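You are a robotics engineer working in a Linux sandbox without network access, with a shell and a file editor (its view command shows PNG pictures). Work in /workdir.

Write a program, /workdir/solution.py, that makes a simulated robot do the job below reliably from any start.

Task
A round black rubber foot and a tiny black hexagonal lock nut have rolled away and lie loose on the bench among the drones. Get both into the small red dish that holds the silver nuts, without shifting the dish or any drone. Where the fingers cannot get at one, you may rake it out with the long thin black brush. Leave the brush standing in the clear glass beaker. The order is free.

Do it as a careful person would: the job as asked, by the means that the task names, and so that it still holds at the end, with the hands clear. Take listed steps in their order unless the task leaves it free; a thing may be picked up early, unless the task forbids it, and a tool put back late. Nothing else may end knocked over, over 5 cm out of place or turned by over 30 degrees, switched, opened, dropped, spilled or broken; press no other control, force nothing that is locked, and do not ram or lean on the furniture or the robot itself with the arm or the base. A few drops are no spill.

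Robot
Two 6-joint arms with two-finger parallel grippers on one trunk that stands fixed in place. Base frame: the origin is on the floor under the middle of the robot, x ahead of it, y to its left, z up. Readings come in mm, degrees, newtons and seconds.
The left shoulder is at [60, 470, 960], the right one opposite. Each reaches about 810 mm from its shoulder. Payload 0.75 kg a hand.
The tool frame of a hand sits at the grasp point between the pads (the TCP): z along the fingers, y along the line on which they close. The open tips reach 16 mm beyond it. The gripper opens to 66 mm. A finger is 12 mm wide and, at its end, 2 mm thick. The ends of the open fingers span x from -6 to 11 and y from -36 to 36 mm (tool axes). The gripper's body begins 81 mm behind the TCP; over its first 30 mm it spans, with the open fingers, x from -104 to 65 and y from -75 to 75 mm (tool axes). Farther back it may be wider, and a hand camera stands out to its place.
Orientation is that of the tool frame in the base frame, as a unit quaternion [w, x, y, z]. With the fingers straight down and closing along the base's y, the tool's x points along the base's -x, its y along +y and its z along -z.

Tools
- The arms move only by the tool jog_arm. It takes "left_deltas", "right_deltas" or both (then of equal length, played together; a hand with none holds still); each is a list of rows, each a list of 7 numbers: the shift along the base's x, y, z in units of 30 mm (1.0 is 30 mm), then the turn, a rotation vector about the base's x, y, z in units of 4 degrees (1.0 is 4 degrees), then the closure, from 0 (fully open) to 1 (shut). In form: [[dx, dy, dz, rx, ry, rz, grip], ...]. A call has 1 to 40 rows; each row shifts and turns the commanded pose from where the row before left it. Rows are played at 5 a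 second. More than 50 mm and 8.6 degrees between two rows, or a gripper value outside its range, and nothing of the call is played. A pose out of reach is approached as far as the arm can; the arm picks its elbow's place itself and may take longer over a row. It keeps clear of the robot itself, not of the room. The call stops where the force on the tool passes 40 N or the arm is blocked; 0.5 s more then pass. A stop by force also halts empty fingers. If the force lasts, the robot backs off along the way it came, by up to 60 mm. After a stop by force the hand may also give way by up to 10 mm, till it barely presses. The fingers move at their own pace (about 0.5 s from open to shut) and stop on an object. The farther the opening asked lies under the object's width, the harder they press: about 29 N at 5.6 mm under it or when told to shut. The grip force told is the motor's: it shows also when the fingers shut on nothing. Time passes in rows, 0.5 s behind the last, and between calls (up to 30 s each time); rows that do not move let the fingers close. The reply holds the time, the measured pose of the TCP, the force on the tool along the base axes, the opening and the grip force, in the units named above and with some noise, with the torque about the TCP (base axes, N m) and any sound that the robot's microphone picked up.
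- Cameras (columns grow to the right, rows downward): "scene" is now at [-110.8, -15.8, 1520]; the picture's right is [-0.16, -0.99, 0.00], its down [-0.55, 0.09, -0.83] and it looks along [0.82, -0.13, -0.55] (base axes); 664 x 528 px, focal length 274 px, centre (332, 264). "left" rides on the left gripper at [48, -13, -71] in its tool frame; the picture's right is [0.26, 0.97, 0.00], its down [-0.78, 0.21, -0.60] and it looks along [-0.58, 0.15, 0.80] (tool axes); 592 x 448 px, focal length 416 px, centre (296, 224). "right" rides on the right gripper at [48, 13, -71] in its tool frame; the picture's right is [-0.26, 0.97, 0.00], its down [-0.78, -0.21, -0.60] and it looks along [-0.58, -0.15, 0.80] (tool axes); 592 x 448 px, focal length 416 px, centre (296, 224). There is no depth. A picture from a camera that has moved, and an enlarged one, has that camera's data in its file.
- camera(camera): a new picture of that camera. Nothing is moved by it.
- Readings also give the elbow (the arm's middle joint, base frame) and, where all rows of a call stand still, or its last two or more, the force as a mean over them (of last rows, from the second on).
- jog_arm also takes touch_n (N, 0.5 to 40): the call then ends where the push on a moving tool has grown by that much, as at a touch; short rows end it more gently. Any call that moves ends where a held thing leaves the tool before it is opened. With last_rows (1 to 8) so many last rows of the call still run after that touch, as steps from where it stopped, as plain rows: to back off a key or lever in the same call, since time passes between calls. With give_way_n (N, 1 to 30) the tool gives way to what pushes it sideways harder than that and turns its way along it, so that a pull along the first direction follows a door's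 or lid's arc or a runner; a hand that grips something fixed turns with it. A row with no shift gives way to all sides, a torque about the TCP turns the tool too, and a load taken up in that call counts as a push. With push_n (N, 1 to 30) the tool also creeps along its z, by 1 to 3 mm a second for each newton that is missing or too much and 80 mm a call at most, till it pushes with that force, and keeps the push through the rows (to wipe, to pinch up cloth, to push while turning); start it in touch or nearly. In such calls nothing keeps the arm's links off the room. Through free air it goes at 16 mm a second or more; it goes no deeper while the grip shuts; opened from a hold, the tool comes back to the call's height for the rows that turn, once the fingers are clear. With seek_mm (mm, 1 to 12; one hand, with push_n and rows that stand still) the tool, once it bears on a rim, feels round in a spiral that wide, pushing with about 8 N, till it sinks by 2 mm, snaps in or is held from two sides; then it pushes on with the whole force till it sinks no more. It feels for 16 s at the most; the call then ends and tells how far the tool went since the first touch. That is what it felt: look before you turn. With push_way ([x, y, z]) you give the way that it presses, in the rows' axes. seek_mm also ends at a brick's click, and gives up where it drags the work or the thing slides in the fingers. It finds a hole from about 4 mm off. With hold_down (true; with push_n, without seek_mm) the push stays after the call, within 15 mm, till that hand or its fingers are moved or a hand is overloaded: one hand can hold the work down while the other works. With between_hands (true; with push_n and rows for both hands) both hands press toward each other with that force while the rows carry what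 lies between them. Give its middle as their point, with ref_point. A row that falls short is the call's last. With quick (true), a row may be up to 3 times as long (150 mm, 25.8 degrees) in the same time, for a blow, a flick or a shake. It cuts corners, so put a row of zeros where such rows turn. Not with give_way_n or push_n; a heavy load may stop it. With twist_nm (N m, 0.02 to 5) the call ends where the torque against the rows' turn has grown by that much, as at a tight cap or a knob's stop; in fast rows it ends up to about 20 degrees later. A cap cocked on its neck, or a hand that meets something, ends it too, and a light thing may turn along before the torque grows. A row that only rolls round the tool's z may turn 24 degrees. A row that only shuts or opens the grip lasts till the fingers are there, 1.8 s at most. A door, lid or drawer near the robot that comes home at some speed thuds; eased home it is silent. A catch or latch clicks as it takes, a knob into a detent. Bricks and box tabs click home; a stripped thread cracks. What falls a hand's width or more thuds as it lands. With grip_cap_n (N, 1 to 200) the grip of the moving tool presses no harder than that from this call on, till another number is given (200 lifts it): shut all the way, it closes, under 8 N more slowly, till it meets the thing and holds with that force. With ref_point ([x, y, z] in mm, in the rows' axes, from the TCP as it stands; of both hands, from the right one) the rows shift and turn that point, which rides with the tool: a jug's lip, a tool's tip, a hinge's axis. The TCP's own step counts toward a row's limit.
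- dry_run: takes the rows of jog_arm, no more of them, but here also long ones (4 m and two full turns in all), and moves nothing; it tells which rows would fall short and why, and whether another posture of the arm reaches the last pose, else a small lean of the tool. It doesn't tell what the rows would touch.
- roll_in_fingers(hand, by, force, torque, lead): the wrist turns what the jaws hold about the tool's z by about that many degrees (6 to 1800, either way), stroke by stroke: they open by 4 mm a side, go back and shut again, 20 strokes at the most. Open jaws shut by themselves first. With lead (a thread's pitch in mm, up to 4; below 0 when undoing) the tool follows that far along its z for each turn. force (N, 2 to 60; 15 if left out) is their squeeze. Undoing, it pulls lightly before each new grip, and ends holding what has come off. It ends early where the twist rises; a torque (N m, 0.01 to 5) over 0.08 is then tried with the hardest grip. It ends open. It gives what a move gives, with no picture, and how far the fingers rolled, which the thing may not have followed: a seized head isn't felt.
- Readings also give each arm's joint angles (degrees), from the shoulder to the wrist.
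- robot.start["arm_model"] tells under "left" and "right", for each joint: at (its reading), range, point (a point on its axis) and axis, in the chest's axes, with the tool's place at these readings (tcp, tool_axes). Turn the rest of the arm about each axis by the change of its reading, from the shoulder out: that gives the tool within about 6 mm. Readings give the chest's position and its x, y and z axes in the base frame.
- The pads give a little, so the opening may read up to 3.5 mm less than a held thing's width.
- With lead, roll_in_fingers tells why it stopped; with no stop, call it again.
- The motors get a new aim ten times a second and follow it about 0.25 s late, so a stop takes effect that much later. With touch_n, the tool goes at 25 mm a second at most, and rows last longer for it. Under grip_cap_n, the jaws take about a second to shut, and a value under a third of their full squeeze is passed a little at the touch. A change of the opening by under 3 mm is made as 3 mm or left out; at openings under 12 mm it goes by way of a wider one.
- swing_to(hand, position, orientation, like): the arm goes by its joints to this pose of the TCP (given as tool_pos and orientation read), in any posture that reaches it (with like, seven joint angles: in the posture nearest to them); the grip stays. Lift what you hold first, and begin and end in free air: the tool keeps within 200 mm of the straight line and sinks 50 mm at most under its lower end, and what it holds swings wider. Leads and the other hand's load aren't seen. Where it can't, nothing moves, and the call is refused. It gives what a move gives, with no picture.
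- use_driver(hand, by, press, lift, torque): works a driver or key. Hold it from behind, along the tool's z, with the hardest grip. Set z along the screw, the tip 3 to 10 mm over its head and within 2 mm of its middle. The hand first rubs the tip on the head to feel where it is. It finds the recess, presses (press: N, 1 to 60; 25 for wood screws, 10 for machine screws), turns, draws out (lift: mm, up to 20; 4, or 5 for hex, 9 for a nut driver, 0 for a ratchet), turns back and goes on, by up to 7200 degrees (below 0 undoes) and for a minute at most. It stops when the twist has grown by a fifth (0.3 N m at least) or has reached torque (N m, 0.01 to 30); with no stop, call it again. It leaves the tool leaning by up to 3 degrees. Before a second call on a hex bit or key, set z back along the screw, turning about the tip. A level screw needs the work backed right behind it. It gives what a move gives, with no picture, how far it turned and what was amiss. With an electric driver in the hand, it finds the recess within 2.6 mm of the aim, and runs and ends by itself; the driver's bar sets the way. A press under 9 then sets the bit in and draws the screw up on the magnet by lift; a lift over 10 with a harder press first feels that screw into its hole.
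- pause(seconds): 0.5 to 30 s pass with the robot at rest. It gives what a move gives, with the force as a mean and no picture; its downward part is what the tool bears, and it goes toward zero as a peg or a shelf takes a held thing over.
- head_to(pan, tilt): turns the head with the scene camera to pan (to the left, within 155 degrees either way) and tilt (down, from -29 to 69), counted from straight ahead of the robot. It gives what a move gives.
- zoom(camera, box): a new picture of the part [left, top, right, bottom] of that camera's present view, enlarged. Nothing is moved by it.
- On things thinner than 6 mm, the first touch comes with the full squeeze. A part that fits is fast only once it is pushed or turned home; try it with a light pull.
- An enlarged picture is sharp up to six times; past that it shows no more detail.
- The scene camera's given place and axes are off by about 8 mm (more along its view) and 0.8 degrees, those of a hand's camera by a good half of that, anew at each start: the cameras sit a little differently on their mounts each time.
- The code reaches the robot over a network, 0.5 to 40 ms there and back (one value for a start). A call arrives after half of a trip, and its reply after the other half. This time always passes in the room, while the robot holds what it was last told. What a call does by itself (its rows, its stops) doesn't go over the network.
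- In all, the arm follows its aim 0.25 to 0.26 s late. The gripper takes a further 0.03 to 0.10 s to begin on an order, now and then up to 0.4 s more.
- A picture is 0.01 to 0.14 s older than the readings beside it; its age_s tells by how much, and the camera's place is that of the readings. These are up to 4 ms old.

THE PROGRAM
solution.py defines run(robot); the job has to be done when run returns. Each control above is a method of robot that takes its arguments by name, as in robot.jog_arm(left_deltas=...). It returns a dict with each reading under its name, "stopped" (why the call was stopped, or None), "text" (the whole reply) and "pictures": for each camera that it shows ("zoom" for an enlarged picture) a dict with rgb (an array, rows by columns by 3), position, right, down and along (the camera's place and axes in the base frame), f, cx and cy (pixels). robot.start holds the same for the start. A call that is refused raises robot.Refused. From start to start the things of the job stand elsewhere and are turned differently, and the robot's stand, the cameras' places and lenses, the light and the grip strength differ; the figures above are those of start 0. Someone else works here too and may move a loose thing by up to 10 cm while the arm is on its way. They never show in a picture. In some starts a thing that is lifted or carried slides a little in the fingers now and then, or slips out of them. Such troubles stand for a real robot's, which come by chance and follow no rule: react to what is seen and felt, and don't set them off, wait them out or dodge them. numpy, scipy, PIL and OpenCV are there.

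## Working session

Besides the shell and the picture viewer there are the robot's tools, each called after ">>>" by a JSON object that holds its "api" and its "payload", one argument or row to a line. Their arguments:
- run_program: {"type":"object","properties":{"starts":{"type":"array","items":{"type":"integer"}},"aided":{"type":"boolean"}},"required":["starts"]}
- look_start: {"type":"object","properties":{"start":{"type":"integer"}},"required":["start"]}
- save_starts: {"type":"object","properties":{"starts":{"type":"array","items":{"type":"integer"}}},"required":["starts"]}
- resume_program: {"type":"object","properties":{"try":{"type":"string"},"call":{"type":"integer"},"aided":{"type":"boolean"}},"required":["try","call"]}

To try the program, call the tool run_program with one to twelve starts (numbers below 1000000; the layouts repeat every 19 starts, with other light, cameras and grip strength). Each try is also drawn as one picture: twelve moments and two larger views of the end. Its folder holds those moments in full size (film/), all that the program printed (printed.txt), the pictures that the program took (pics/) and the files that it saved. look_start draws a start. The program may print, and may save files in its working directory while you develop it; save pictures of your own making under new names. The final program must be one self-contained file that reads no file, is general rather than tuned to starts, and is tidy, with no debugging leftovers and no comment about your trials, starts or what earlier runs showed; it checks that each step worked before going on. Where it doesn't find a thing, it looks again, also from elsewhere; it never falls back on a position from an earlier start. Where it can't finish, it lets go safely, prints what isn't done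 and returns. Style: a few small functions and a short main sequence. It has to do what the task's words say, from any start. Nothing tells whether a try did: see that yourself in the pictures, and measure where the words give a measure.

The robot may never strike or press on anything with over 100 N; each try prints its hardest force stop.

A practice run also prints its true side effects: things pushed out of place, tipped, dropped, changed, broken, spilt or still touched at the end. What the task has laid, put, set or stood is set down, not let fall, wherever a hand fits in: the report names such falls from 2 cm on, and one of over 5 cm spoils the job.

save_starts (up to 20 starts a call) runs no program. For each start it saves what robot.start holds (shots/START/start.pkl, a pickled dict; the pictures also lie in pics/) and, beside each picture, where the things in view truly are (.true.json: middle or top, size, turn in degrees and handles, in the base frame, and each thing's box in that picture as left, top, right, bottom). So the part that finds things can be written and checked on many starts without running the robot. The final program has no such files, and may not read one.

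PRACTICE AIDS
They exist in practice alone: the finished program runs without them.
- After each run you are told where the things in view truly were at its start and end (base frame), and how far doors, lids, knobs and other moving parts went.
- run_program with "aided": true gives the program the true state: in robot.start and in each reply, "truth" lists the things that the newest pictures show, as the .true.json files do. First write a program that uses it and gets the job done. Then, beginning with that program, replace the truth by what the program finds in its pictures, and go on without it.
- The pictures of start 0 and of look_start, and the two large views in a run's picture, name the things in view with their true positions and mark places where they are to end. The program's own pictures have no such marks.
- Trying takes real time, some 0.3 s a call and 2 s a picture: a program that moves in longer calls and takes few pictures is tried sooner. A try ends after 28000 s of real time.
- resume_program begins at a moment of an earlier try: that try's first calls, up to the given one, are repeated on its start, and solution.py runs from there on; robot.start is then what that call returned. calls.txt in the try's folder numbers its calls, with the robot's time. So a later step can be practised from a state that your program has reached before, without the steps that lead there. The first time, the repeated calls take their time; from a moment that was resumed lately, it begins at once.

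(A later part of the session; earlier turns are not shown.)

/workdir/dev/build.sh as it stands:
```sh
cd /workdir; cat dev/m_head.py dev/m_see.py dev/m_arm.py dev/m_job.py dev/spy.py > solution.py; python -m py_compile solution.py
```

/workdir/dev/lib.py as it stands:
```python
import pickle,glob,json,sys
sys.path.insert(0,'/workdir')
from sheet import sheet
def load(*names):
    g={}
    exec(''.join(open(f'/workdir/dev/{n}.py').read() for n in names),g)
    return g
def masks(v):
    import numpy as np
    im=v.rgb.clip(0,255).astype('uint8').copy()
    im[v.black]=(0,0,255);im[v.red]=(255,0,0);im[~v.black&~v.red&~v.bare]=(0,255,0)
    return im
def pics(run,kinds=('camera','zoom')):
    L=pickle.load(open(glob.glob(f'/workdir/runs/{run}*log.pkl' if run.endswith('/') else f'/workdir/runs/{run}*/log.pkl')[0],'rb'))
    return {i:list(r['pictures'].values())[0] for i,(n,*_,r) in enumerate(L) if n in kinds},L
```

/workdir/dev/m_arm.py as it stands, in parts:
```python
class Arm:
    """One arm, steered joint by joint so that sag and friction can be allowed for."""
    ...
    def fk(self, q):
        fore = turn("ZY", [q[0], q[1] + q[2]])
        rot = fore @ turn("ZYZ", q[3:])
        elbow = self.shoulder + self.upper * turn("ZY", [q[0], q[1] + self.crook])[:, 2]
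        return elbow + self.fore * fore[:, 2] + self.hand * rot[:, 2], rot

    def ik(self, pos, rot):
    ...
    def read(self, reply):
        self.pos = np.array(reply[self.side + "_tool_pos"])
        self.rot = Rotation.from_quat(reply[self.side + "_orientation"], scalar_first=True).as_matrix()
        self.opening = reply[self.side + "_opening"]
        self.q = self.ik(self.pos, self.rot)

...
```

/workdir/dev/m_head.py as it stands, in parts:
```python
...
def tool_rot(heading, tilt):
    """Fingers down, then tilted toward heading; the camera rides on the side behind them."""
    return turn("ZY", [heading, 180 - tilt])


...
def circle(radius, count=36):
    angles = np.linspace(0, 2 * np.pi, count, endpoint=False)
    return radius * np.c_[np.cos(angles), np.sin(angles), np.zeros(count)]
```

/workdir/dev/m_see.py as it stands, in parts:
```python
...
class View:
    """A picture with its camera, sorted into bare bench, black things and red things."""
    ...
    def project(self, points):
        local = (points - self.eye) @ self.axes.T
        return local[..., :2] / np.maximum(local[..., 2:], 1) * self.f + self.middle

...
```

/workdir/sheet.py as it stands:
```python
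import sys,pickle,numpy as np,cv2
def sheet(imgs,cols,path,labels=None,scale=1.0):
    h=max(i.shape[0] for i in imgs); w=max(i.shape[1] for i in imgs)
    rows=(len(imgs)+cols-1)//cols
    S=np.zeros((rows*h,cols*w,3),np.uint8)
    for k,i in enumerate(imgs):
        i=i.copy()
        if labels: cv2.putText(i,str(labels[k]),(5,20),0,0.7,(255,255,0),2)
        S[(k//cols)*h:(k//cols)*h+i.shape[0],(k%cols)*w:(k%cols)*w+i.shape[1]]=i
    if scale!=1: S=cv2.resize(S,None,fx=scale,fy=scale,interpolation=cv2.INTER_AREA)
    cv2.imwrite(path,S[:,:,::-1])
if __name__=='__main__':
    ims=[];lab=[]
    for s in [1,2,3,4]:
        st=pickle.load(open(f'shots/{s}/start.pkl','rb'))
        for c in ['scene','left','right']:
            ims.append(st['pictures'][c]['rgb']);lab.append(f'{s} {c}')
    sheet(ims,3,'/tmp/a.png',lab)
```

```bash
cd /workdir; cat > /tmp/t3.py <<'E'
import sys;sys.path.insert(0,'/workdir/dev')
from lib import *
globals().update(load('m_head','m_see','m_arm'))
np.set_printoptions(suppress=True,precision=0,linewidth=200)
class R: pass
for s in range(19):
    r=R();r.start=pickle.load(open(f'shots/{s}/start.pkl','rb'));o=[]
    for side in ('left','right'):
        a=Arm(r,side);g=a.ik(a.shoulder + [200, -0.08 * a.shoulder[1], 270], tool_rot(0, 15))
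        path=np.array([a.fk(q)[0] for q in np.linspace(a.q,g,11)])
        o+=[a.pos,a.q[[2,4,5]],path[3],path[:,2].min().round()]
    print(s,*o)
print(g)
E
python /tmp/t3.py
```

```text
0 [ 267.  115. 1182.] [ 37. 123. -60.] [ 307.  218. 1217.] 1182.0 [ 262. -125. 1182.] [ 43. 121.  60.] [ 301. -225. 1214.] 1182.0
1 [ 300.  470. 1177.] [ 86. 113.  -0.] [ 290.  456. 1194.] 1177.0 [ 303. -184. 1183.] [ 53. 118.  50.] [ 315. -268. 1210.] 1183.0
2 [ 300.  470. 1180.] [ 85. 113.  -0.] [ 290.  456. 1195.] 1180.0 [ 305. -181. 1182.] [ 52. 118.  50.] [ 317. -266. 1210.] 1182.0
3 [ 295.  198. 1182.] [ 58. 116. -49.] [ 307.  276. 1207.] 1182.0 [ 301. -470. 1158.] [ 91. 109.   0.] [ 291. -457. 1180.] 1158.0
4 [ 300.  470. 1178.] [ 85. 113.   0.] [ 290.  457. 1194.] 1178.0 [ 301. -187. 1182.] [ 54. 117.  49.] [ 313. -270. 1209.] 1182.0
5 [ 298.  191. 1182.] [ 56. 117. -49.] [ 311.  273. 1209.] 1183.0 [ 267. -115. 1182.] [ 37. 123.  60.] [ 307. -218. 1218.] 1182.0
6 [ 260.  131. 1182.] [ 46. 120. -59.] [ 298.  229. 1213.] 1182.0 [ 300. -470. 1158.] [ 91. 109.  -0.] [ 291. -457. 1180.] 1158.0
7 [ 266.  115. 1182.] [ 38. 123. -60.] [ 307.  218. 1218.] 1182.0 [ 263. -124. 1182.] [ 42. 121.  60.] [ 302. -224. 1215.] 1182.0
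8 [ 266.  117. 1182.] [ 38. 123. -60.] [ 306.  219. 1217.] 1182.0 [ 252. -144. 1182.] [ 52. 118.  60.] [ 290. -237. 1210.] 1182.0
9 [ 301.  470. 1178.] [ 86. 113.  -0.] [ 290.  456. 1194.] 1178.0 [ 257. -135. 1182.] [ 48. 119.  59.] [ 296. -232. 1212.] 1182.0
10 [ 300.  470. 1177.] [ 86. 113.   0.] [ 290.  457. 1193.] 1177.0 [ 270. -106. 1181.] [ 31. 125.  60.] [ 312. -212. 1220.] 1181.0
11 [ 300.  470. 1158.] [ 91. 109.   0.] [ 291.  457. 1180.] 1158.0 [ 263. -123. 1181.] [ 42. 121.  60.] [ 303. -223. 1215.] 1181.0
12 [ 300.  470. 1177.] [ 86. 113.   0.] [ 290.  457. 1193.] 1177.0 [ 259. -131. 1182.] [ 46. 120.  59.] [ 298. -229. 1213.] 1182.0
13 [ 253.  143. 1182.] [ 52. 118. -59.] [ 291.  237. 1210.] 1182.0 [ 300. -470. 1158.] [ 91. 109.   0.] [ 291. -457. 1180.] 1158.0
14 [ 300.  470. 1158.] [ 91. 109.   0.] [ 291.  457. 1180.] 1158.0 [ 257. -134. 1182.] [ 48. 119.  60.] [ 296. -231. 1213.] 1182.0
15 [ 271.  106. 1182.] [ 31. 125. -60.] [ 312.  212. 1221.] 1182.0 [ 305. -180. 1182.] [ 52. 118.  50.] [ 317. -266. 1211.] 1182.0
16 [ 270.  107. 1182.] [ 32. 125. -60.] [ 312.  212. 1221.] 1182.0 [ 301. -470. 1158.] [ 91. 109.  -0.] [ 291. -457. 1180.] 1158.0
17 [ 305.  181. 1182.] [ 52. 118. -50.] [ 317.  266. 1210.] 1182.0 [ 301. -470. 1158.] [ 91. 109.   0.] [ 291. -457. 1180.] 1158.0
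18 [ 274.  226. 1182.] [ 68. 114. -49.] [ 289.  293. 1203.] 1182.0 [ 301. -471. 1158.] [ 91. 109.  -0.] [ 292. -457. 1180.] 1158.0
[ 14. -29.  84.  -4. 110.  12.]
```

```bash
cd /workdir; sed -i '/hand.line(hand.pos + \[-30, 0, 50\]/d' dev/m_job.py; sh dev/build.sh
```

```text
(no output)
```

>>> {"api": "run_program", "payload": {
  "starts": [0],
  "aided": true
}}

```text
start 0: the program ran to its end; ended at 117 s after 107 calls; force stops 1, the hardest at 42 N; side effects: none; picture: runs/010_start0/film.png
truly, at the start (base frame, mm): rubber foot middle [480.0, -165.0, 911.0], turned -97.0 degrees; nut dish middle [513.0, -24.0, 911.0], turned 171.0 degrees; lock nut middle [410.0, -263.0, 904.0], turned -70.0 degrees; flux brush middle [397.0, 102.0, 906.0], turned -90.0 degrees; lab beaker middle [582.0, 111.0, 947.0], turned -136.0 degrees; propeller nut middle [441.0, -225.0, 938.0], turned -90.0 degrees; long-range drone motor middle [441.0, -225.0, 920.0], turned to 0.0 degrees (shut 0.0, open 360.0); spare nut middle [487.0, -34.0, 906.0], turned -154.0 degrees; spare nut middle [494.0, -9.0, 906.0], turned 177.0 degrees; spare nut middle [510.0, -41.0, 906.0], turned -140.0 degrees; spare nut middle [518.0, -6.0, 906.0], turned -166.0 degrees; spare nut middle [533.0, -43.0, 906.0], turned -174.0 degrees; spare nut middle [544.0, -12.0, 906.0], turned -170.0 degrees; screw-on propeller middle [373.0, -475.0, 1000.0], turned -90.0 degrees; cargo drone motor middle [379.0, -486.0, 987.0], turned to -0.0 degrees (shut 0.0, open 360.0); long-range drone middle [535.0, -355.0, 945.0], turned -94.0 degrees
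truly, at the end (base frame, mm): rubber foot middle [480.0, -165.0, 911.0], turned -97.0 degrees; nut dish middle [513.0, -24.0, 911.0], turned 171.0 degrees; lock nut middle [420.0, -277.0, 904.0], turned -112.0 degrees; flux brush middle [397.0, 102.0, 906.0], turned -90.0 degrees; lab beaker middle [582.0, 111.0, 947.0], turned -136.0 degrees; cargo drone tracking ball middle [412.0, -559.0, 1109.0], turned 178.0 degrees; cargo drone tracking ball middle [411.0, -543.0, 1076.0], turned 178.0 degrees; screw-on propeller middle [373.0, -475.0, 1000.0], turned -90.0 degrees; cargo drone motor middle [379.0, -486.0, 987.0], turned to -0.0 degrees (shut 0.0, open 360.0); propeller nut middle [411.0, -468.0, 938.0], turned -90.0 degrees; long-range drone motor middle [411.0, -468.0, 920.0], turned to -0.0 degrees (shut 0.0, open 360.0); cargo drone middle [489.0, -628.0, 1000.0], turned 178.0 degrees; propeller nut middle [441.0, -225.0, 938.0], turned -90.0 degrees; screw-on propeller middle [585.0, -482.0, 1000.0], turned -90.0 degrees; cargo drone motor middle [591.0, -493.0, 987.0], turned to -0.0 degrees (shut 0.0, open 360.0); long-range drone motor middle [441.0, -225.0, 920.0], turned to 0.0 degrees (shut 0.0, open 360.0)
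truly, parts that move: long-range drone motor turns from 0 (shut) to 360 (open) degrees: 0 at the start, 0 to 0 on the way, -0 at the end; cargo drone motor turns from 0 (shut) to 360 (open) degrees: -0 at the start, -0 to -0 on the way, -0 at the end; cargo drone motor turns from 0 (shut) to 360 (open) degrees: -0 at the start, -0 to -0 on the way, -0 at the end; long-range drone motor turns from 0 (shut) to 360 (open) degrees: 0 at the start, 0 to 0 on the way, -0 at the end; cargo drone motor turns from 0 (shut) to 360 (open) degrees: -0 at the start, -0 to -0 on the way, -0 at the end; long-range drone motor turns from 0 (shut) to 360 (open) degrees: 0 at the start, 0 to 0 on the way, 0 at the end; long-range drone motor turns from 0 (shut) to 360 (open) degrees: 0 at the start, 0 to 0 on the way, -0 at the end; cargo drone motor turns from 0 (shut) to 360 (open) degrees: -0 at the start, -0 to -0 on the way, -0 at the end
```

```bash
cd /workdir; cat $(ls -d runs/* | tail -1)/dev.txt
```

```text
[9 9] tiles [(877, 996.0, 258.2), (876, 332.0, 258.2), (877, -332.0, 258.2)]
[10 9] bench: beaker [587. 106. 995.] dish [519.8 -29.1 900. ] brush (([395.1, 145.4, 906. ]), (-90.22683936362567)) lumps [[([ 417.6, -267.9,  903.6])], [([ 490.2, -170.4,  910.4])]] 
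   contents [[24.0, 14.0, 5.0, 1.0], [21.0, -12.0, 5.0, 3.0], [0.0, 17.0, 6.0, 4.0], [-2.0, -19.0, 5.0, 5.0], [-23.0, 16.0, 5.0, 6.0], [-29.0, -17.0, 5.0, 4.0]]
[10 9] plan 24.9 right (30, -70)
[13 15] mount [  6.7 -12.3   2.5] [-0.4 -0.6 -0.4]
[13 15] locate lock nut [([-14.3,   2.6,   0. ])] heading -40.5 ('true', [410.0, -263.0, 904.0], 0, [([-6.7, -2.3])])
[15 17] mount [-0.5 -1.2 -0.6] [-0.7 -1.1 -0.7]
[15 17] locate lock nut [([ 3.3, -2. ,  0. ])] heading -40.5 ('true', [410.0, -263.0, 904.0], 0, [([-3.4, -4.3])])
[17 21] touch 10 [ 1.  -0.7  0.3]
[17 21] level 900.2
[18 21] mount [-2.2  0.4 -1.5] [-0.6 -0.9 -0.6]
[18 21] locate lock nut [([ 2.8, -0.1,  0.2])] heading -40.5 ('true', [410.0, -263.0, 904.0], 0, [([-0.6, -4.4])])
[18 21] off [-0.6  1.6  0.8]
   STOP jog_arm stopped in row 1 (right hand): the force on the tool passed its limit at 42 N (the readings are from after the stop); the commanded pose is now the measured one
Trouble: the right arm stopped: stopped in row 1 (right hand): the force on the tool passed its limit at 42 N (the readings are from after the stop); the commanded pose is now the measured one
[26 28] tiles [(877, 996.0, 258.6), (876, 332.0, 258.6), (877, -332.0, 258.6)]
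[27 28] bench: beaker [587. 106. 995.] dish [519.9 -29.2 900. ] brush (([396. , 145.4, 906. ]), (-90.7916161930664)) lumps [[([ 428.8, -282.4,  903.6])], [([ 490.2, -170.4,  910.4])]] 
   contents [[24.0, 14.0, 5.0, 1.0], [21.0, -12.0, 6.0, 2.0], [1.0, 17.0, 6.0, 5.0], [-2.0, -19.0, 5.0, 3.0], [-23.0, 16.0, 5.0, 6.0], [-29.0, -17.0, 5.0, 6.0]]
[27 28] plan 26.5 right (30, 10)
[30 33] mount [ -7.3 -10.   -7.2] [-0.8  0.8 -0.4]
[30 33] locate lock nut [([-14.7,   3.3,   0. ])] heading 37.0 ('true', [420.0, -277.0, 904.0], 0, [([-5.9, -2.1])])
[32 35] mount [  6.6 -11.9   2.5] [-1.   0.3 -0.6]
[32 35] locate lock nut [([525.7, 407.2,   0. ]), ([ 3.3, -2.6,  0. ])] heading 37.0 ('true', [420.0, -277.0, 904.0], 0, [([519.8, 405.1])])
[34 39] touch 10 [ 2.3  0.3 -0.5]
[34 39] level 899.6
[35 39] mount [0.1 1.  0.3] [ -5.  -10.7  -5.6]
[35 39] locate lock nut [] heading 37.0 ('true', [420.0, -277.0, 904.0], 0, [])
Trouble: the lock nut is not where it was seen
[42 45] tiles [(877, 996.0, 258.6), (876, 332.0, 258.6), (877, -332.0, 258.6)]
[43 45] bench: beaker [587. 106. 995.] dish [519.8 -29.  900. ] brush (([395.8, 145.4, 906. ]), (-90.6663629651971)) lumps [[([ 428.7, -282.3,  903.6])], [([ 490.2, -170.4,  910.4])]] 
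   contents [[23.0, 14.0, 5.0, 2.0], [21.0, -12.0, 5.0, 2.0], [0.0, 17.0, 5.0, 5.0], [-2.0, -19.0, 5.0, 4.0], [-23.0, 15.0, 5.0, 6.0], [-29.0, -17.0, 5.0, 6.0]]
[43 45] plan 10.0 right (30, 0)
[46 49] mount [-5.3  1.3 -3.6] [-1.   0.5 -0.6]
[46 49] locate rubber foot [([-14.9,  -0.8,   0. ])] heading 34.9 ('true', [480.0, -165.0, 911.0], 0, [([-4.6, -6.2])])
[48 52] mount [ 5.8 -8.6  2.5] [-0.9  0.3 -0.6]
[48 52] locate rubber foot [([-1.7, -0.9,  0. ])] heading 34.9 ('true', [480.0, -165.0, 911.0], 0, [([-6.3, -7.1])])
[50 56] touch 10 [ 0.6  1.4 -0.7]
[50 56] level 899.3
[51 56] mount [-0.8  0.1 -0.5] [-5.9 11.2 -2.1]
[51 56] locate rubber foot [] heading 34.9 ('true', [480.0, -165.0, 911.0], 0, [])
Trouble: the rubber foot is not where it was seen
[58 62] tiles [(877, 996.0, 258.6), (876, 332.0, 258.6), (877, -332.0, 258.6)]
[59 62] bench: beaker [587. 106. 995.] dish [519.9 -29.1 900. ] brush (([395.8, 145.4, 906. ]), (-90.66181854755766)) lumps [[([ 428.7, -282.3,  903.6])], [([ 490.2, -170.4,  910.4])]] 
   contents [[23.0, 14.0, 5.0, 1.0], [21.0, -12.0, 5.0, 1.0], [0.0, 17.0, 5.0, 6.0], [-2.0, -19.0, 5.0, 3.0], [-23.0, 15.0, 5.0, 6.0], [-29.0, -17.0, 5.0, 7.0]]
[59 62] plan 10.0 right (30, 0)
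[62 67] mount [-3.  -1.9 -2.5] [-0.7  0.2 -0.5]
[62 67] locate rubber foot [([-14.2,  -0.6,   0. ])] heading 34.9 ('true', [480.0, -165.0, 911.0], 0, [([-4.1, -6. ])])
[64 69] mount [ 1.4 -2.5  0.5] [-1.   1.  -0.5]
[64 69] locate rubber foot [([-1.9, -1.1,  0. ])] heading 34.9 ('true', [480.0, -165.0, 911.0], 0, [([-6. , -7.1])])
[66 73] touch 10 [-0.3  1.3 -0.9]
[66 73] level 899.2
[67 73] mount [-0.7 -0.1 -0.6] [-5.3 11.8 -1.6]
[67 73] locate rubber foot [] heading 34.9 ('true', [480.0, -165.0, 911.0], 0, [])
Trouble: the rubber foot is not where it was seen
[74 80] tiles [(877, 996.0, 258.6), (876, 332.0, 258.6), (877, -332.0, 258.6)]
[75 80] bench: beaker [587. 106. 995.] dish [519.8 -29.1 900. ] brush (([396.1, 145.4, 906. ]), (-90.83428627078868)) lumps [[([ 428.7, -282.3,  903.6])], [([ 490.2, -170.4,  910.4])]] 
   contents [[23.0, 14.0, 5.0, 1.0], [21.0, -12.0, 5.0, 2.0], [0.0, 17.0, 5.0, 7.0], [-2.0, -19.0, 5.0, 4.0], [-23.0, 15.0, 5.0, 6.0], [-29.0, -17.0, 5.0, 6.0]]
[75 80] plan 1.0 left ((-54.620474555258525), 30, 0, -20)
[78 85] mount [1.6 2.4 0.7] [ 5.1 13.5  1.1]
[78 85] locate brush [([ -9.4, -15.7,   0. ])] heading -89.3 ('true', [397.0, 102.0, 906.0], 90, [([-10.3,  27.7])])
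[80 88] mount [1.4 1.5 0.8] [1.4 1.2 0.8]
[80 88] locate brush [([4.4, 9.2, 0. ])] heading -88.7 ('true', [397.0, 102.0, 906.0], 90, [([-5.9, 36.9])])
[82 92] touch 10 [-0.2 -1.5  5.4]
[82 92] level 905.3
[83 92] mount [-10.8  -4.   -7. ] [1.5 1.1 0.8]
[83 92] locate brush [] heading -88.7 ('true', [397.0, 102.0, 906.0], 90, [])
Trouble: the brush is not where it was seen
[90 98] tiles [(877, 996.0, 258.6), (876, 332.0, 258.6), (877, -332.0, 258.6)]
[91 98] bench: beaker [587. 106. 995.] dish [519.8 -29.1 900. ] brush (([395.9, 145.4, 906. ]), (-90.73837244450854)) lumps [[([ 428.7, -282.4,  903.6])], [([ 490.2, -170.5,  910.4])]] 
   contents [[23.0, 14.0, 5.0, 1.0], [21.0, -12.0, 5.0, 2.0], [1.0, 17.0, 6.0, 5.0], [-2.0, -19.0, 5.0, 4.0], [-23.0, 16.0, 5.0, 7.0], [-29.0, -17.0, 5.0, 6.0]]
[91 98] plan 1.0 left ((-54.620474555258525), 30, 0, -20)
[94 104] mount [1.8 2.2 0.8] [ 4.9 13.4  1. ]
[94 104] locate brush [([ -6.7, -11.5,   0. ])] heading -90.2 ('true', [397.0, 102.0, 906.0], 90, [([-7.8, 31.9])])
[96 106] mount [-9.  -8.6 -4.8] [1.5 1.4 0.8]
[96 106] locate brush [([1.7, 3.9, 0. ])] heading -88.8 ('true', [397.0, 102.0, 906.0], 90, [([-6.1, 35.7])])
[98 110] touch 10 [ 1.4 -0.1  5.5]
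[98 110] level 905.4
[99 110] mount [-10.8  -3.9  -7. ] [1.4 0.9 0.8]
[99 110] locate brush [] heading -88.8 ('true', [397.0, 102.0, 906.0], 90, [])
Trouble: the brush is not where it was seen
[106 116] tiles [(877, 996.0, 258.6), (876, 332.0, 258.6), (877, -332.0, 258.6)]
[107 116] bench: beaker [587. 106. 995.] dish [519.8 -29.2 900. ] brush (([396. , 145.4, 906. ]), (-90.77568842210827)) lumps [[([ 428.7, -282.4,  903.6])], [([ 490.2, -170.5,  910.4])]] 
   contents [[24.0, 14.0, 5.0, 1.0], [21.0, -12.0, 5.0, 2.0], [1.0, 17.0, 6.0, 5.0], [-2.0, -19.0, 5.0, 3.0], [-23.0, 16.0, 5.0, 7.0], [-29.0, -17.0, 5.0, 6.0]]
Not done: lock nut, rubber foot, brush
```

```bash
cd /workdir; cat > dev/show.py <<'E'
import sys;sys.path.insert(0,'/workdir/dev')
from lib import *
globals().update(load('m_head','m_see'))
P,L=pics(sys.argv[1]);ks=[int(k) for k in sys.argv[3:]];mode=sys.argv[2]
ims=[P[k]['rgb'] for k in ks] if 'r' in mode else []
if 'm' in mode: ims+=[masks(View(P[k])) for k in ks]
sheet(ims,min(len(ks),4 if len(ks)!=6 else 3),'/tmp/a.png',ks*2,0.8)
E
cat > dev/calls.py <<'E'
import sys;sys.path.insert(0,'/workdir/dev')
from lib import *
import numpy as np
np.set_printoptions(suppress=True,precision=1,linewidth=200)
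P,L=pics(sys.argv[1]);side=sys.argv[2]
for i in range(int(sys.argv[3]),int(sys.argv[4])+1):
    n,kw,r=L[i]
    if r and 'clock' in r:
        d=np.array(kw.get(side+'_deltas',[[0]*7]))
        T={t['name']:(t['centre'],t['tilt']) for t in r.get('truth') or [] if t['name'] in sys.argv[5:]}
        print(i,n,len(d),d[:,:3].sum(0)*30,round(r['clock'],1),r[side+'_tool_pos'],'F',r[side+'_wrist_force'],'o',r[side+'_opening'],r[side+'_finger_force'],T,(r['stopped'] or '')[:90])
E
python dev/show.py 010 rm 18 35 51 83; python dev/calls.py 010 right 14 22 'lock nut'; python dev/calls.py 010 right 33 35;python dev/calls.py 010 right 49 51; python dev/calls.py 010 left 81 83
```

```text
14 jog_arm 8 [ 36.  -40.3 -90.7] 16.9 [373.5, -238.9, 948.2] F [0.0, 3.1, 7.8] o 31.0 0.1 {'lock nut': ([410.0, -263.0, 904.0], 0)} 
16 jog_arm 6 [ 29.5 -25.  -13.7] 18.7 [403.9, -265.5, 936.3] F [0.9, 2.7, 6.0] o 31.0 0.1 {'lock nut': ([410.0, -263.0, 904.0], 0)} 
17 jog_arm 9 [ -0.2   0.4 -28.2] 21.0 [404.5, -265.4, 917.7] F [-2.5, 5.3, 25.2] o 32.4 3.7 {'lock nut': ([410.0, -263.0, 904.0], 0)} 
19 jog_arm 2 [0. 0. 0.] 21.9 [403.5, -266.7, 917.8] F [-3.3, -0.9, -0.4] o 17.3 0.1 {'lock nut': ([411.0, -265.0, 904.0], 0)} stopped in row 1 (right hand): the force on the tool passed its limit at 42 N (the reading
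20 jog_arm 7 [-13.9   8.7 164.7] 23.9 [392.8, -256.9, 1072.3] F [0.4, -2.2, -9.5] o 0.0 20.5 {'lock nut': ([420.0, -277.0, 904.0], 0)} 
21 jog_arm 15 [-138.5 -177.   155.8] 27.4 [256.9, -433.1, 1238.6] F [2.0, 1.5, -10.4] o 65.9 0.0 {'lock nut': ([420.0, -277.0, 904.0], 0)} 
22 swing_to 1 [0 0 0] 28.2 [259.2, -432.7, 1230.8] F [1.1, -1.9, 8.3] o 65.9 0.0 {'lock nut': ([420.0, -277.0, 904.0], 0)} 
33 jog_arm 5 [35.  20.4 -9. ] 36.6 [414.1, -284.3, 933.2] F [-11.7, -5.8, 0.5] o 31.0 0.1 {} 
34 jog_arm 8 [ -4.3  -2.  -32. ] 38.8 [416.4, -283.9, 917.0] F [-6.2, -6.4, 27.3] o 31.3 0.7 {} 
49 jog_arm 5 [ 26.6  19.1 -13.8] 53.2 [470.1, -173.9, 943.6] F [-12.9, -9.0, -1.5] o 45.0 0.0 {} 
50 jog_arm 11 [ -3.3  -2.6 -42.6] 56.0 [471.0, -173.0, 916.7] F [-3.1, -2.7, 19.3] o 45.0 0.1 {} 
81 jog_arm 4 [  8.5 -27.2  -8.8] 89.4 [390.8, 115.6, 934.3] F [-11.4, 10.1, -0.2] o 29.2 0.1 {} 
82 jog_arm 8 [ -3.2   2.3 -32.2] 91.5 [391.4, 114.5, 922.8] F [-0.1, 8.9, 27.0] o 30.6 4.0 {} 
```

View /tmp/a.png

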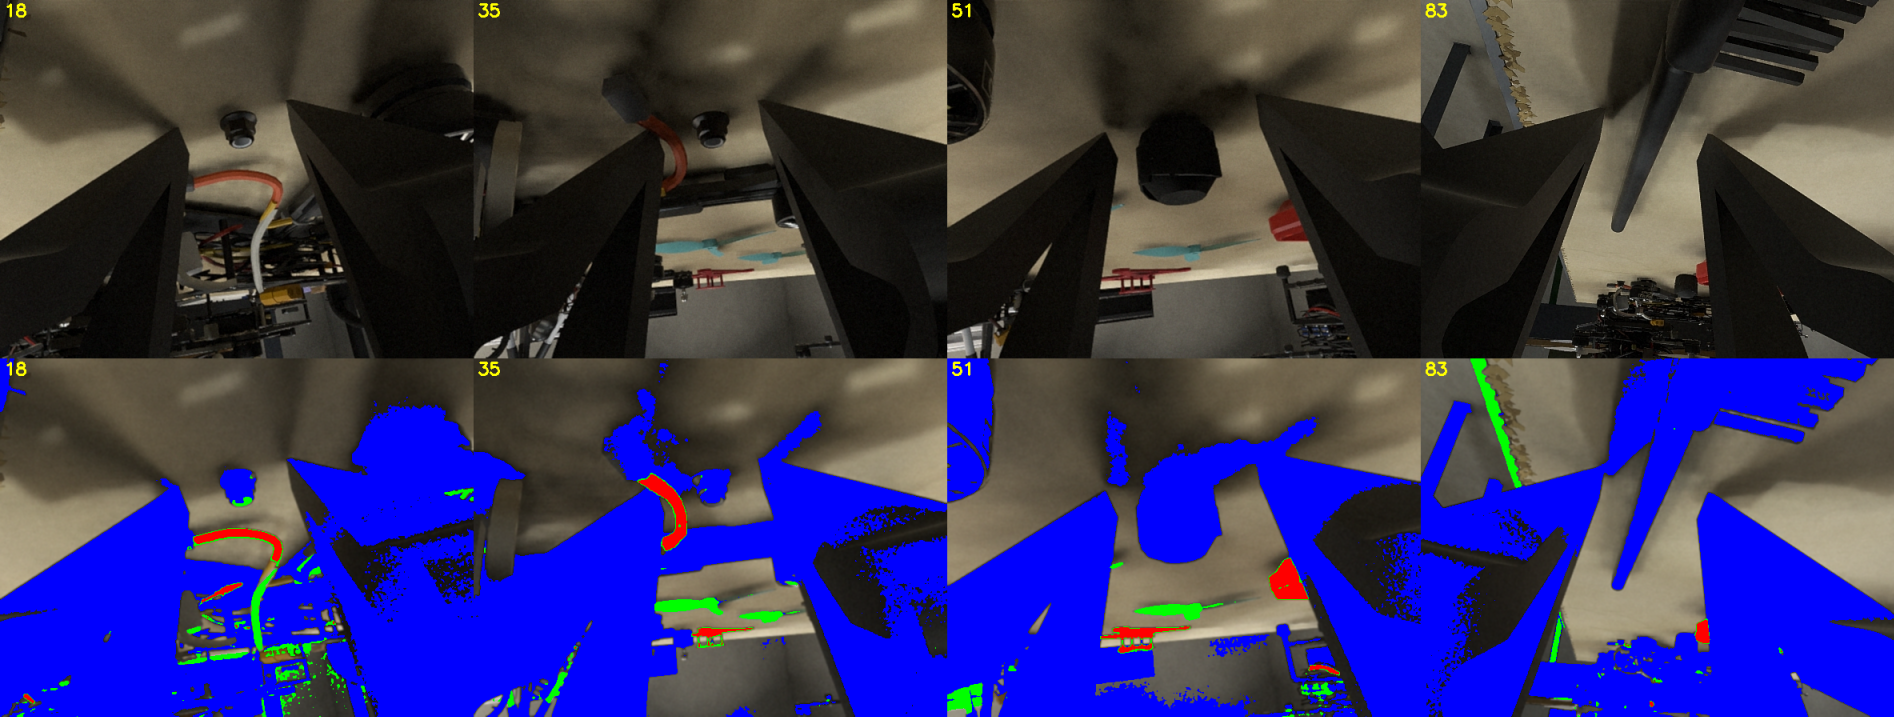

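```bash
cd /workdir; cat > /tmp/t4.py <<'E'
import sys;sys.path.insert(0,'/workdir/dev')
from lib import *
globals().update(load('m_head','m_see'))
from scipy.optimize import minimize
from scipy.ndimage import map_coordinates
np.set_printoptions(suppress=True,precision=2,linewidth=200)
D=[]
for run,ks in (('010',(13,15,18,46,48,78,80,83)),('005',(22,24,46,48,51))):
    P,L=pics(run)
    for k in ks:
        side=L[k][1]['camera'];r=[e[2] for e in L[:k] if e[2] and 'clock' in e[2]][-1]
        D.append((View(P[k]),np.array(r[side+'_tool_pos']),Rotation.from_quat(r[side+'_orientation'],scalar_first=True).as_matrix(),r[side+'_opening'],run+side))
def edges(o,q,side):
    up=np.arange(0,22,1.)[:,None];y=side*(o/2+q[0])
    return [[7,y,16]+up*[q[1],side*q[2],-1], np.vstack([np.linspace([7,side*o/2,16],[q[3],side*o/2,16],8,endpoint=False),[q[3],side*o/2,16]+up*[-q[4],side*q[5],-1]])]
def score(d,q,sh,w):
    v,pos,R,o,_=d;lg=np.log(v.rgb[...,1]);t=[]
    for side in(-1,1):
        for e,sg in zip(edges(o,q,side),(side,-side)):
            uv=v.project(pos+(e+sh)@R.T);tg=np.gradient(uv,axis=0);n=tg[:,::-1]*[1,-1]/np.linalg.norm(tg,axis=1)[:,None]*sg
            t.append(np.tanh(map_coordinates(lg,(uv+w*n).T[::-1],order=1)-map_coordinates(lg,(uv-w*n).T[::-1],order=1)))
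    return np.concatenate(t).mean()
G=sorted({d[4] for d in D});print(G)
def f(z,w): return -np.mean([score(d,z[:6],z[6+3*G.index(d[4]):][:3],w) for d in D])
z=np.r_[0.5,.35,.2,-2,.35,0,np.zeros(12)]
for w in (14,6,2.5,1.5):
    z=minimize(f,z,args=(w,),method='Powell',options=dict(maxfev=900,xtol=1e-2)).x;print(w,z,f(z,w))
ims=[]
for d in [D[i] for i in (0,2,6,9)]:
    v,pos,R,o,g=d;im=(255*(v.rgb/255)**.55).clip(0,255).astype('uint8')
    for side in(-1,1):
        for e in edges(o,z,side):
            for u in v.project(pos+(e+z[6+3*G.index(g):][:3])@R.T): cv2.circle(im,tuple(np.rint(u).astype(int)),1,(0,255,0),-1)
    ims.append(im[60:330])
sheet(ims,2,'/tmp/a.png')
E
python /tmp/t4.py
```

```text
['005left', '005right', '010left', '010right']
14 [ 4.4   0.23  0.14 -1.28  0.18  0.01  5.99 -5.12 -6.13 -4.01 -0.03  1.27 -2.22 -1.05 -0.65 -0.71  0.76  0.81] -0.8188203
6 [ 4.07  0.28  0.13 -1.55  0.13 -0.    5.59 -3.83 -4.45 -4.42 -1.06  2.62 -1.98 -1.63 -1.01 -0.77  0.51  2.8 ] -0.78407896
2.5 [ 4.5   0.33  0.13 -2.32  0.22  0.06  5.48 -3.29 -4.92 -4.73 -1.61  2.3  -2.38 -1.21 -0.77 -1.54  0.65  3.03] -0.65231097
1.5 [ 4.91  0.32  0.18 -1.79  0.3   0.08  5.38 -3.23 -5.12 -4.89 -1.68  2.22 -2.67 -1.12 -0.8  -1.47  0.72  1.7 ] -0.5665832
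```

View /tmp/a.png

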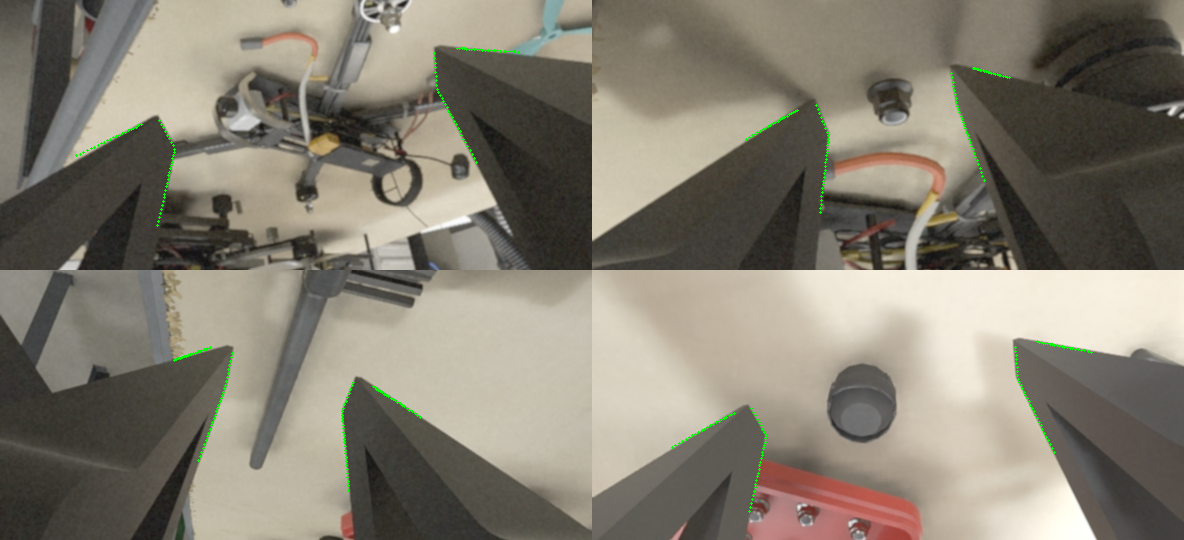

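```bash
cd /workdir; cat dev/m_head.py; cat dev/m_see.py
```

```text
"""Put the rubber foot and the lock nut into the red dish and stand the brush in the beaker."""
from collections import namedtuple

import cv2
import numpy as np
from scipy.optimize import least_squares
from scipy.spatial import ConvexHull, KDTree
from scipy.spatial.transform import Rotation

Thing = namedtuple("Thing", "name width height area")       # mm; area of its outline in mm2
Dish = namedtuple("Dish", "middle rot seen misfit")       # seen: mm of its outline that fit
NUT = Thing("lock nut", 11, 8, 77)
FOOT = Thing("rubber foot", 25, 23, 570)
BRUSH = Thing("brush", 9, 12, 2400)
BENCH, DISH_FLOOR, RIM = 900.0, 902.0, 995.0                # heights; RIM is the beaker's
BEAKER_RADIUS = 35
HANDLE = 130                                                # from the brush's end to its bristles

UP = np.array([0.0, 0.0, 1.0])
BACK = np.array([0.3, 0.0, -1.0])                           # way out from a thing that keeps it in sight, tool frame
GAP = 20                                                    # how much wider than a thing the fingers open
MAX_TRIES = 2
FULL_OPEN = 66.0
JOINT_LOW = np.array([-170, -95, 30, -170, 12, -168])
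JOINT_HIGH = np.array([170, 66, 165, 170, 122, 168])
FRICTION = np.array([0.13, 1.0, 0.42, 0.1, 0.25, 0.15])     # degrees by which a moving joint trails
SAG = np.array([0, -1.15, -0.25, 0, -0.05, 0])              # degrees by which the weight pulls it off


class Trouble(Exception):
    """A step did not work; the caller looks again and retries."""


def turn(axes, degrees):
    return Rotation.from_euler(axes, degrees, degrees=True).as_matrix()


def tool_rot(heading, tilt):
    """Fingers down, then tilted toward heading; the camera rides on the side behind them."""
    return turn("ZY", [heading, 180 - tilt])


def bearing(vector):
    return np.degrees(np.arctan2(vector[1], vector[0]))


def circle(radius, count=36):
    angles = np.linspace(0, 2 * np.pi, count, endpoint=False)
    return radius * np.c_[np.cos(angles), np.sin(angles), np.zeros(count)]


def disc(radius):
    return cv2.getStructuringElement(cv2.MORPH_ELLIPSE, (2 * int(radius) + 1,) * 2)


def outlines(mask):
    """The outline of each patch of a mask, also of those that lie in another's hole."""
    found, tree = cv2.findContours(mask.astype(np.uint8), cv2.RETR_CCOMP, cv2.CHAIN_APPROX_NONE)
    return [points[:, 0] for i, points in enumerate(found) if tree[0, i, 3] < 0 and len(points) > 12]


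def filled(outline, shape):
    return cv2.fillPoly(np.zeros(shape, np.uint8), [np.rint(outline).astype(np.int32)], 1) > 0


class View:
    """A picture with its camera, sorted into bare bench, black things and red things."""

    def __init__(self, picture):
        self.eye = np.array(picture["position"], float)
        self.axes = np.array([picture["right"], picture["down"], picture["along"]])
        self.f, self.middle = picture["f"], np.array([picture["cx"], picture["cy"]]) - 0.5
        self.rgb = cv2.GaussianBlur(picture["rgb"].astype(np.float32), (0, 0), 0.9) + 2
        self.size = np.array(self.rgb.shape[1::-1])
        r, g, b = self.rgb.transpose(2, 0, 1)
        beige = (g > 70) & (g > 0.8 * r) & (b > 0.55 * r) & (b < 0.98 * r)
        r, g, b = (self.rgb / (np.median(self.rgb[beige], axis=0) if beige.any() else 150)).transpose(2, 0, 1)
        light = cv2.morphologyEx(cv2.resize(g, None, fx=0.125, fy=0.125, interpolation=cv2.INTER_AREA), cv2.MORPH_CLOSE, disc(14))
        self.shade = g / np.maximum(cv2.resize(cv2.blur(light, (5, 5)), tuple(self.size)), 0.55)
        self.ridge = cv2.morphologyEx(self.shade, cv2.MORPH_BLACKHAT, disc(3))
        tone = self.shade * (1 - 1.6 * np.clip(b / r - 1.05, 0, 0.22))
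        coloured = (r > 1.25 * g + 0.03) | (g > 1.25 * r + 0.03)
        self.red = r > 1.55 * g + 0.04
        self.black = (tone < 0.36) & ~coloured
        self.bare = (tone >= 0.36) & ~coloured & ((b < 1.25 * r + 0.02) | (self.rgb[..., 0] > 235))

    def project(self, points):
        local = (points - self.eye) @ self.axes.T
        return local[..., :2] / np.maximum(local[..., 2:], 1) * self.f + self.middle

    def on_level(self, pixels, z):
        """Where the rays through these pixels meet the height z."""
        rays = (np.asarray(pixels) - self.middle) / self.f @ self.axes[:2] + self.axes[2]
        return self.eye + rays * (z - self.eye[2]) / np.minimum(rays[..., 2:], -0.01)

    def scale(self, point):
        """Pixels to the millimetre around a point."""
        offset = point - self.eye
        return self.f * np.sqrt(np.linalg.norm(offset) / (offset @ self.axes[2]) ** 3)

    def sample(self, image, points):
        """What an image of this view holds where these points appear; zero outside it."""
        u, v = np.moveaxis(np.rint(self.project(points)).astype(int), -1, 0)
        inside = (u >= 0) & (v >= 0) & (u < self.size[0]) & (v < self.size[1])
        return image[v * inside, u * inside] * inside


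def grid(middle, half_x, half_y, z, step=1.0):
    x, y = np.meshgrid(np.arange(-half_x, half_x + step, step), np.arange(-half_y, half_y + step, step))
    return np.dstack([x + middle[0], y + middle[1], np.full(x.shape, z)])


def patches(view, mask, z):
    """Hull, place (at the height z) and area in mm2 of each patch that lies wholly in the picture."""
    for outline in outlines(mask):
        hull = cv2.convexHull(outline)[:, 0]
        moments = cv2.moments(hull)
        if moments["m00"] > 20 and (hull > 0).all() and (hull < view.size - 1).all():
            place = view.on_level(np.array([moments["m10"], moments["m01"]]) / moments["m00"], z)
            yield hull, place, moments["m00"] / view.scale(place) ** 2


def find_lumps(view, thing, level=BENCH):
    """Middles of the black patches of the thing's size that no wire leads to, the likeliest first."""
    found = []
    for hull, place, area in patches(view, ~view.bare, level + 0.45 * thing.height):
        misfit = abs(np.log(area / thing.area))
        short, long = sorted(cv2.minAreaRect(hull)[1])
        if misfit < 0.6 and long < 1.6 * short:
            inside = filled(hull, view.black.shape)
            away = cv2.distanceTransform((~inside).astype(np.uint8), cv2.DIST_L2, 3) / view.scale(place)
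            black, wire = view.black[inside].mean(), view.ridge[(away > 2.5) & (away < 6)].max()
            if black > 0.45 and wire < 0.4:
                found.append((misfit - black + 4 * wire, place))
    return [place for _, place in sorted(found, key=lambda pair: pair[0])]


def find_brush(view, level=BENCH):
    """Where the bristles begin on the handle's axis and the heading from there to its end, or None."""
    for outline in outlines(view.black):
        rim = view.on_level(outline, level + 6)[:, :2]
        low, high = rim.min(axis=0), rim.max(axis=0)
        if not 90 < np.linalg.norm(high - low) < 260:
            continue
        places = grid((low + high) / 2, *(high - low) / 2, level + 6, 0.5)
        points = handle = places[view.sample(filled(outline, view.black.shape), places)]
        for _ in range(3):
            middle = handle.mean(axis=0)
            axis = np.linalg.eigh(np.cov(handle.T))[1][:, 2]
            along = (points - middle) @ axis
            slices = ((along - along.min()) / 2).astype(int)
            widths = np.bincount(slices) / 8
            wide = widths > np.median(widths) + 7
            handle = points[~wide[slices] & (widths[slices] > 0.7 * np.median(widths))]
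        if 6 < np.median(widths) < 17 and 2 <= wide.sum() < 25 and (~wide).sum() > 35:
            head = along[wide[slices]]
            start = head[abs(head).argmin()]
            if abs(start) > 30:
                return middle + start * axis, bearing(-start * axis)


def dish_ring(radius, z, count=24):
    """A level line round the dish, in its own frame; radius is that of the corners."""
    ring = circle(1, count) @ turn("z", 180 / count)
    return ring * radius + np.sign(ring) * [37.2, 32.6, 0] + z * UP


def fit_dish(view, middle, yaw):
    """Fit the dish to the red outline, of which a part may be hidden."""
    outline = max(outlines(view.red), key=cv2.contourArea, default=np.zeros((0, 2)))
    outline = outline[((outline > 1) & (outline < view.size - 2)).all(axis=1)][::3]
    shell, scale = np.vstack([dish_ring(14.7, 8), dish_ring(15.4, 17), dish_ring(13.5, 22.2)]), view.scale(middle)

    def gaps(change, soft):
        sides = ConvexHull(view.project(shell @ turn("zxy", change[3:] + [yaw, 0, 0]).T + middle + change[:3])).equations
        outside = (outline @ sides[:, :2].T + sides[:, 2]).max(axis=1) / scale
        return np.r_[soft * np.arctan(outside / soft), change / [100, 100, 8, 20, 1, 1]]

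    change = np.zeros(6)
    for soft in (8, 2, 0.5):
        fit = least_squares(gaps, change, args=(soft,), max_nfev=30)
        change = fit.x
    seen = (abs(fit.fun[:-6]) < 0.5).sum() * 3 / scale
    return Dish(middle + change[:3], turn("zxy", change[3:] + [yaw, 0, 0]), seen, fit.cost)


def find_dish(view):
    """The fitted dish, if the largest red patch has its size."""
    for outline in sorted(outlines(view.red), key=cv2.contourArea)[-1:]:
        (x, y), sides, yaw = cv2.minAreaRect(view.on_level(outline, BENCH + 15)[:, :2].astype(np.float32))
        if 85 < min(sides) and max(sides) < 140:
            return min((fit_dish(view, np.array([x, y, BENCH]), yaw + extra) for extra in (0, 90)), key=lambda dish: dish.misfit)


def dish_contents(view, dish):
    """Rows of x, y (in the dish's frame), radius and black share for all that lies in the dish."""
    mouth = filled(view.project(dish_ring(10, 22) @ dish.rot.T + dish.middle), view.red.shape)
    other = cv2.morphologyEx((mouth & ~view.red).astype(np.uint8), cv2.MORPH_CLOSE, disc(2 * view.scale(dish.middle)))
    rows = [(*((place - dish.middle) @ dish.rot)[:2], np.sqrt(area / np.pi), view.black[filled(hull, mouth.shape)].mean())
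            for hull, place, area in patches(view, other, dish.middle[2] + 5.5) if area > 25]
    return np.reshape(rows, (-1, 4))


def find_beaker(view, middle, half_x, half_y):
    """The middle of the beaker's rim, which shows as a thin dark ring, or None."""
    places = grid(middle, half_x, half_y, RIM)
    lines = view.sample(np.clip(view.ridge / 0.1, 0, 1), places).astype(np.float32)
    off = abs(np.linalg.norm(grid([0, 0], 44, 44, 0), axis=2) - BEAKER_RADIUS)
    on, beside = off < 1, (off > 4) & (off < 8)
    score = cv2.filter2D(lines, -1, on / on.sum() - 1.5 * beside / beside.sum(), borderType=cv2.BORDER_CONSTANT)
    return places.reshape(-1, 3)[score.argmax()] if score.max() > 0.3 else None
```

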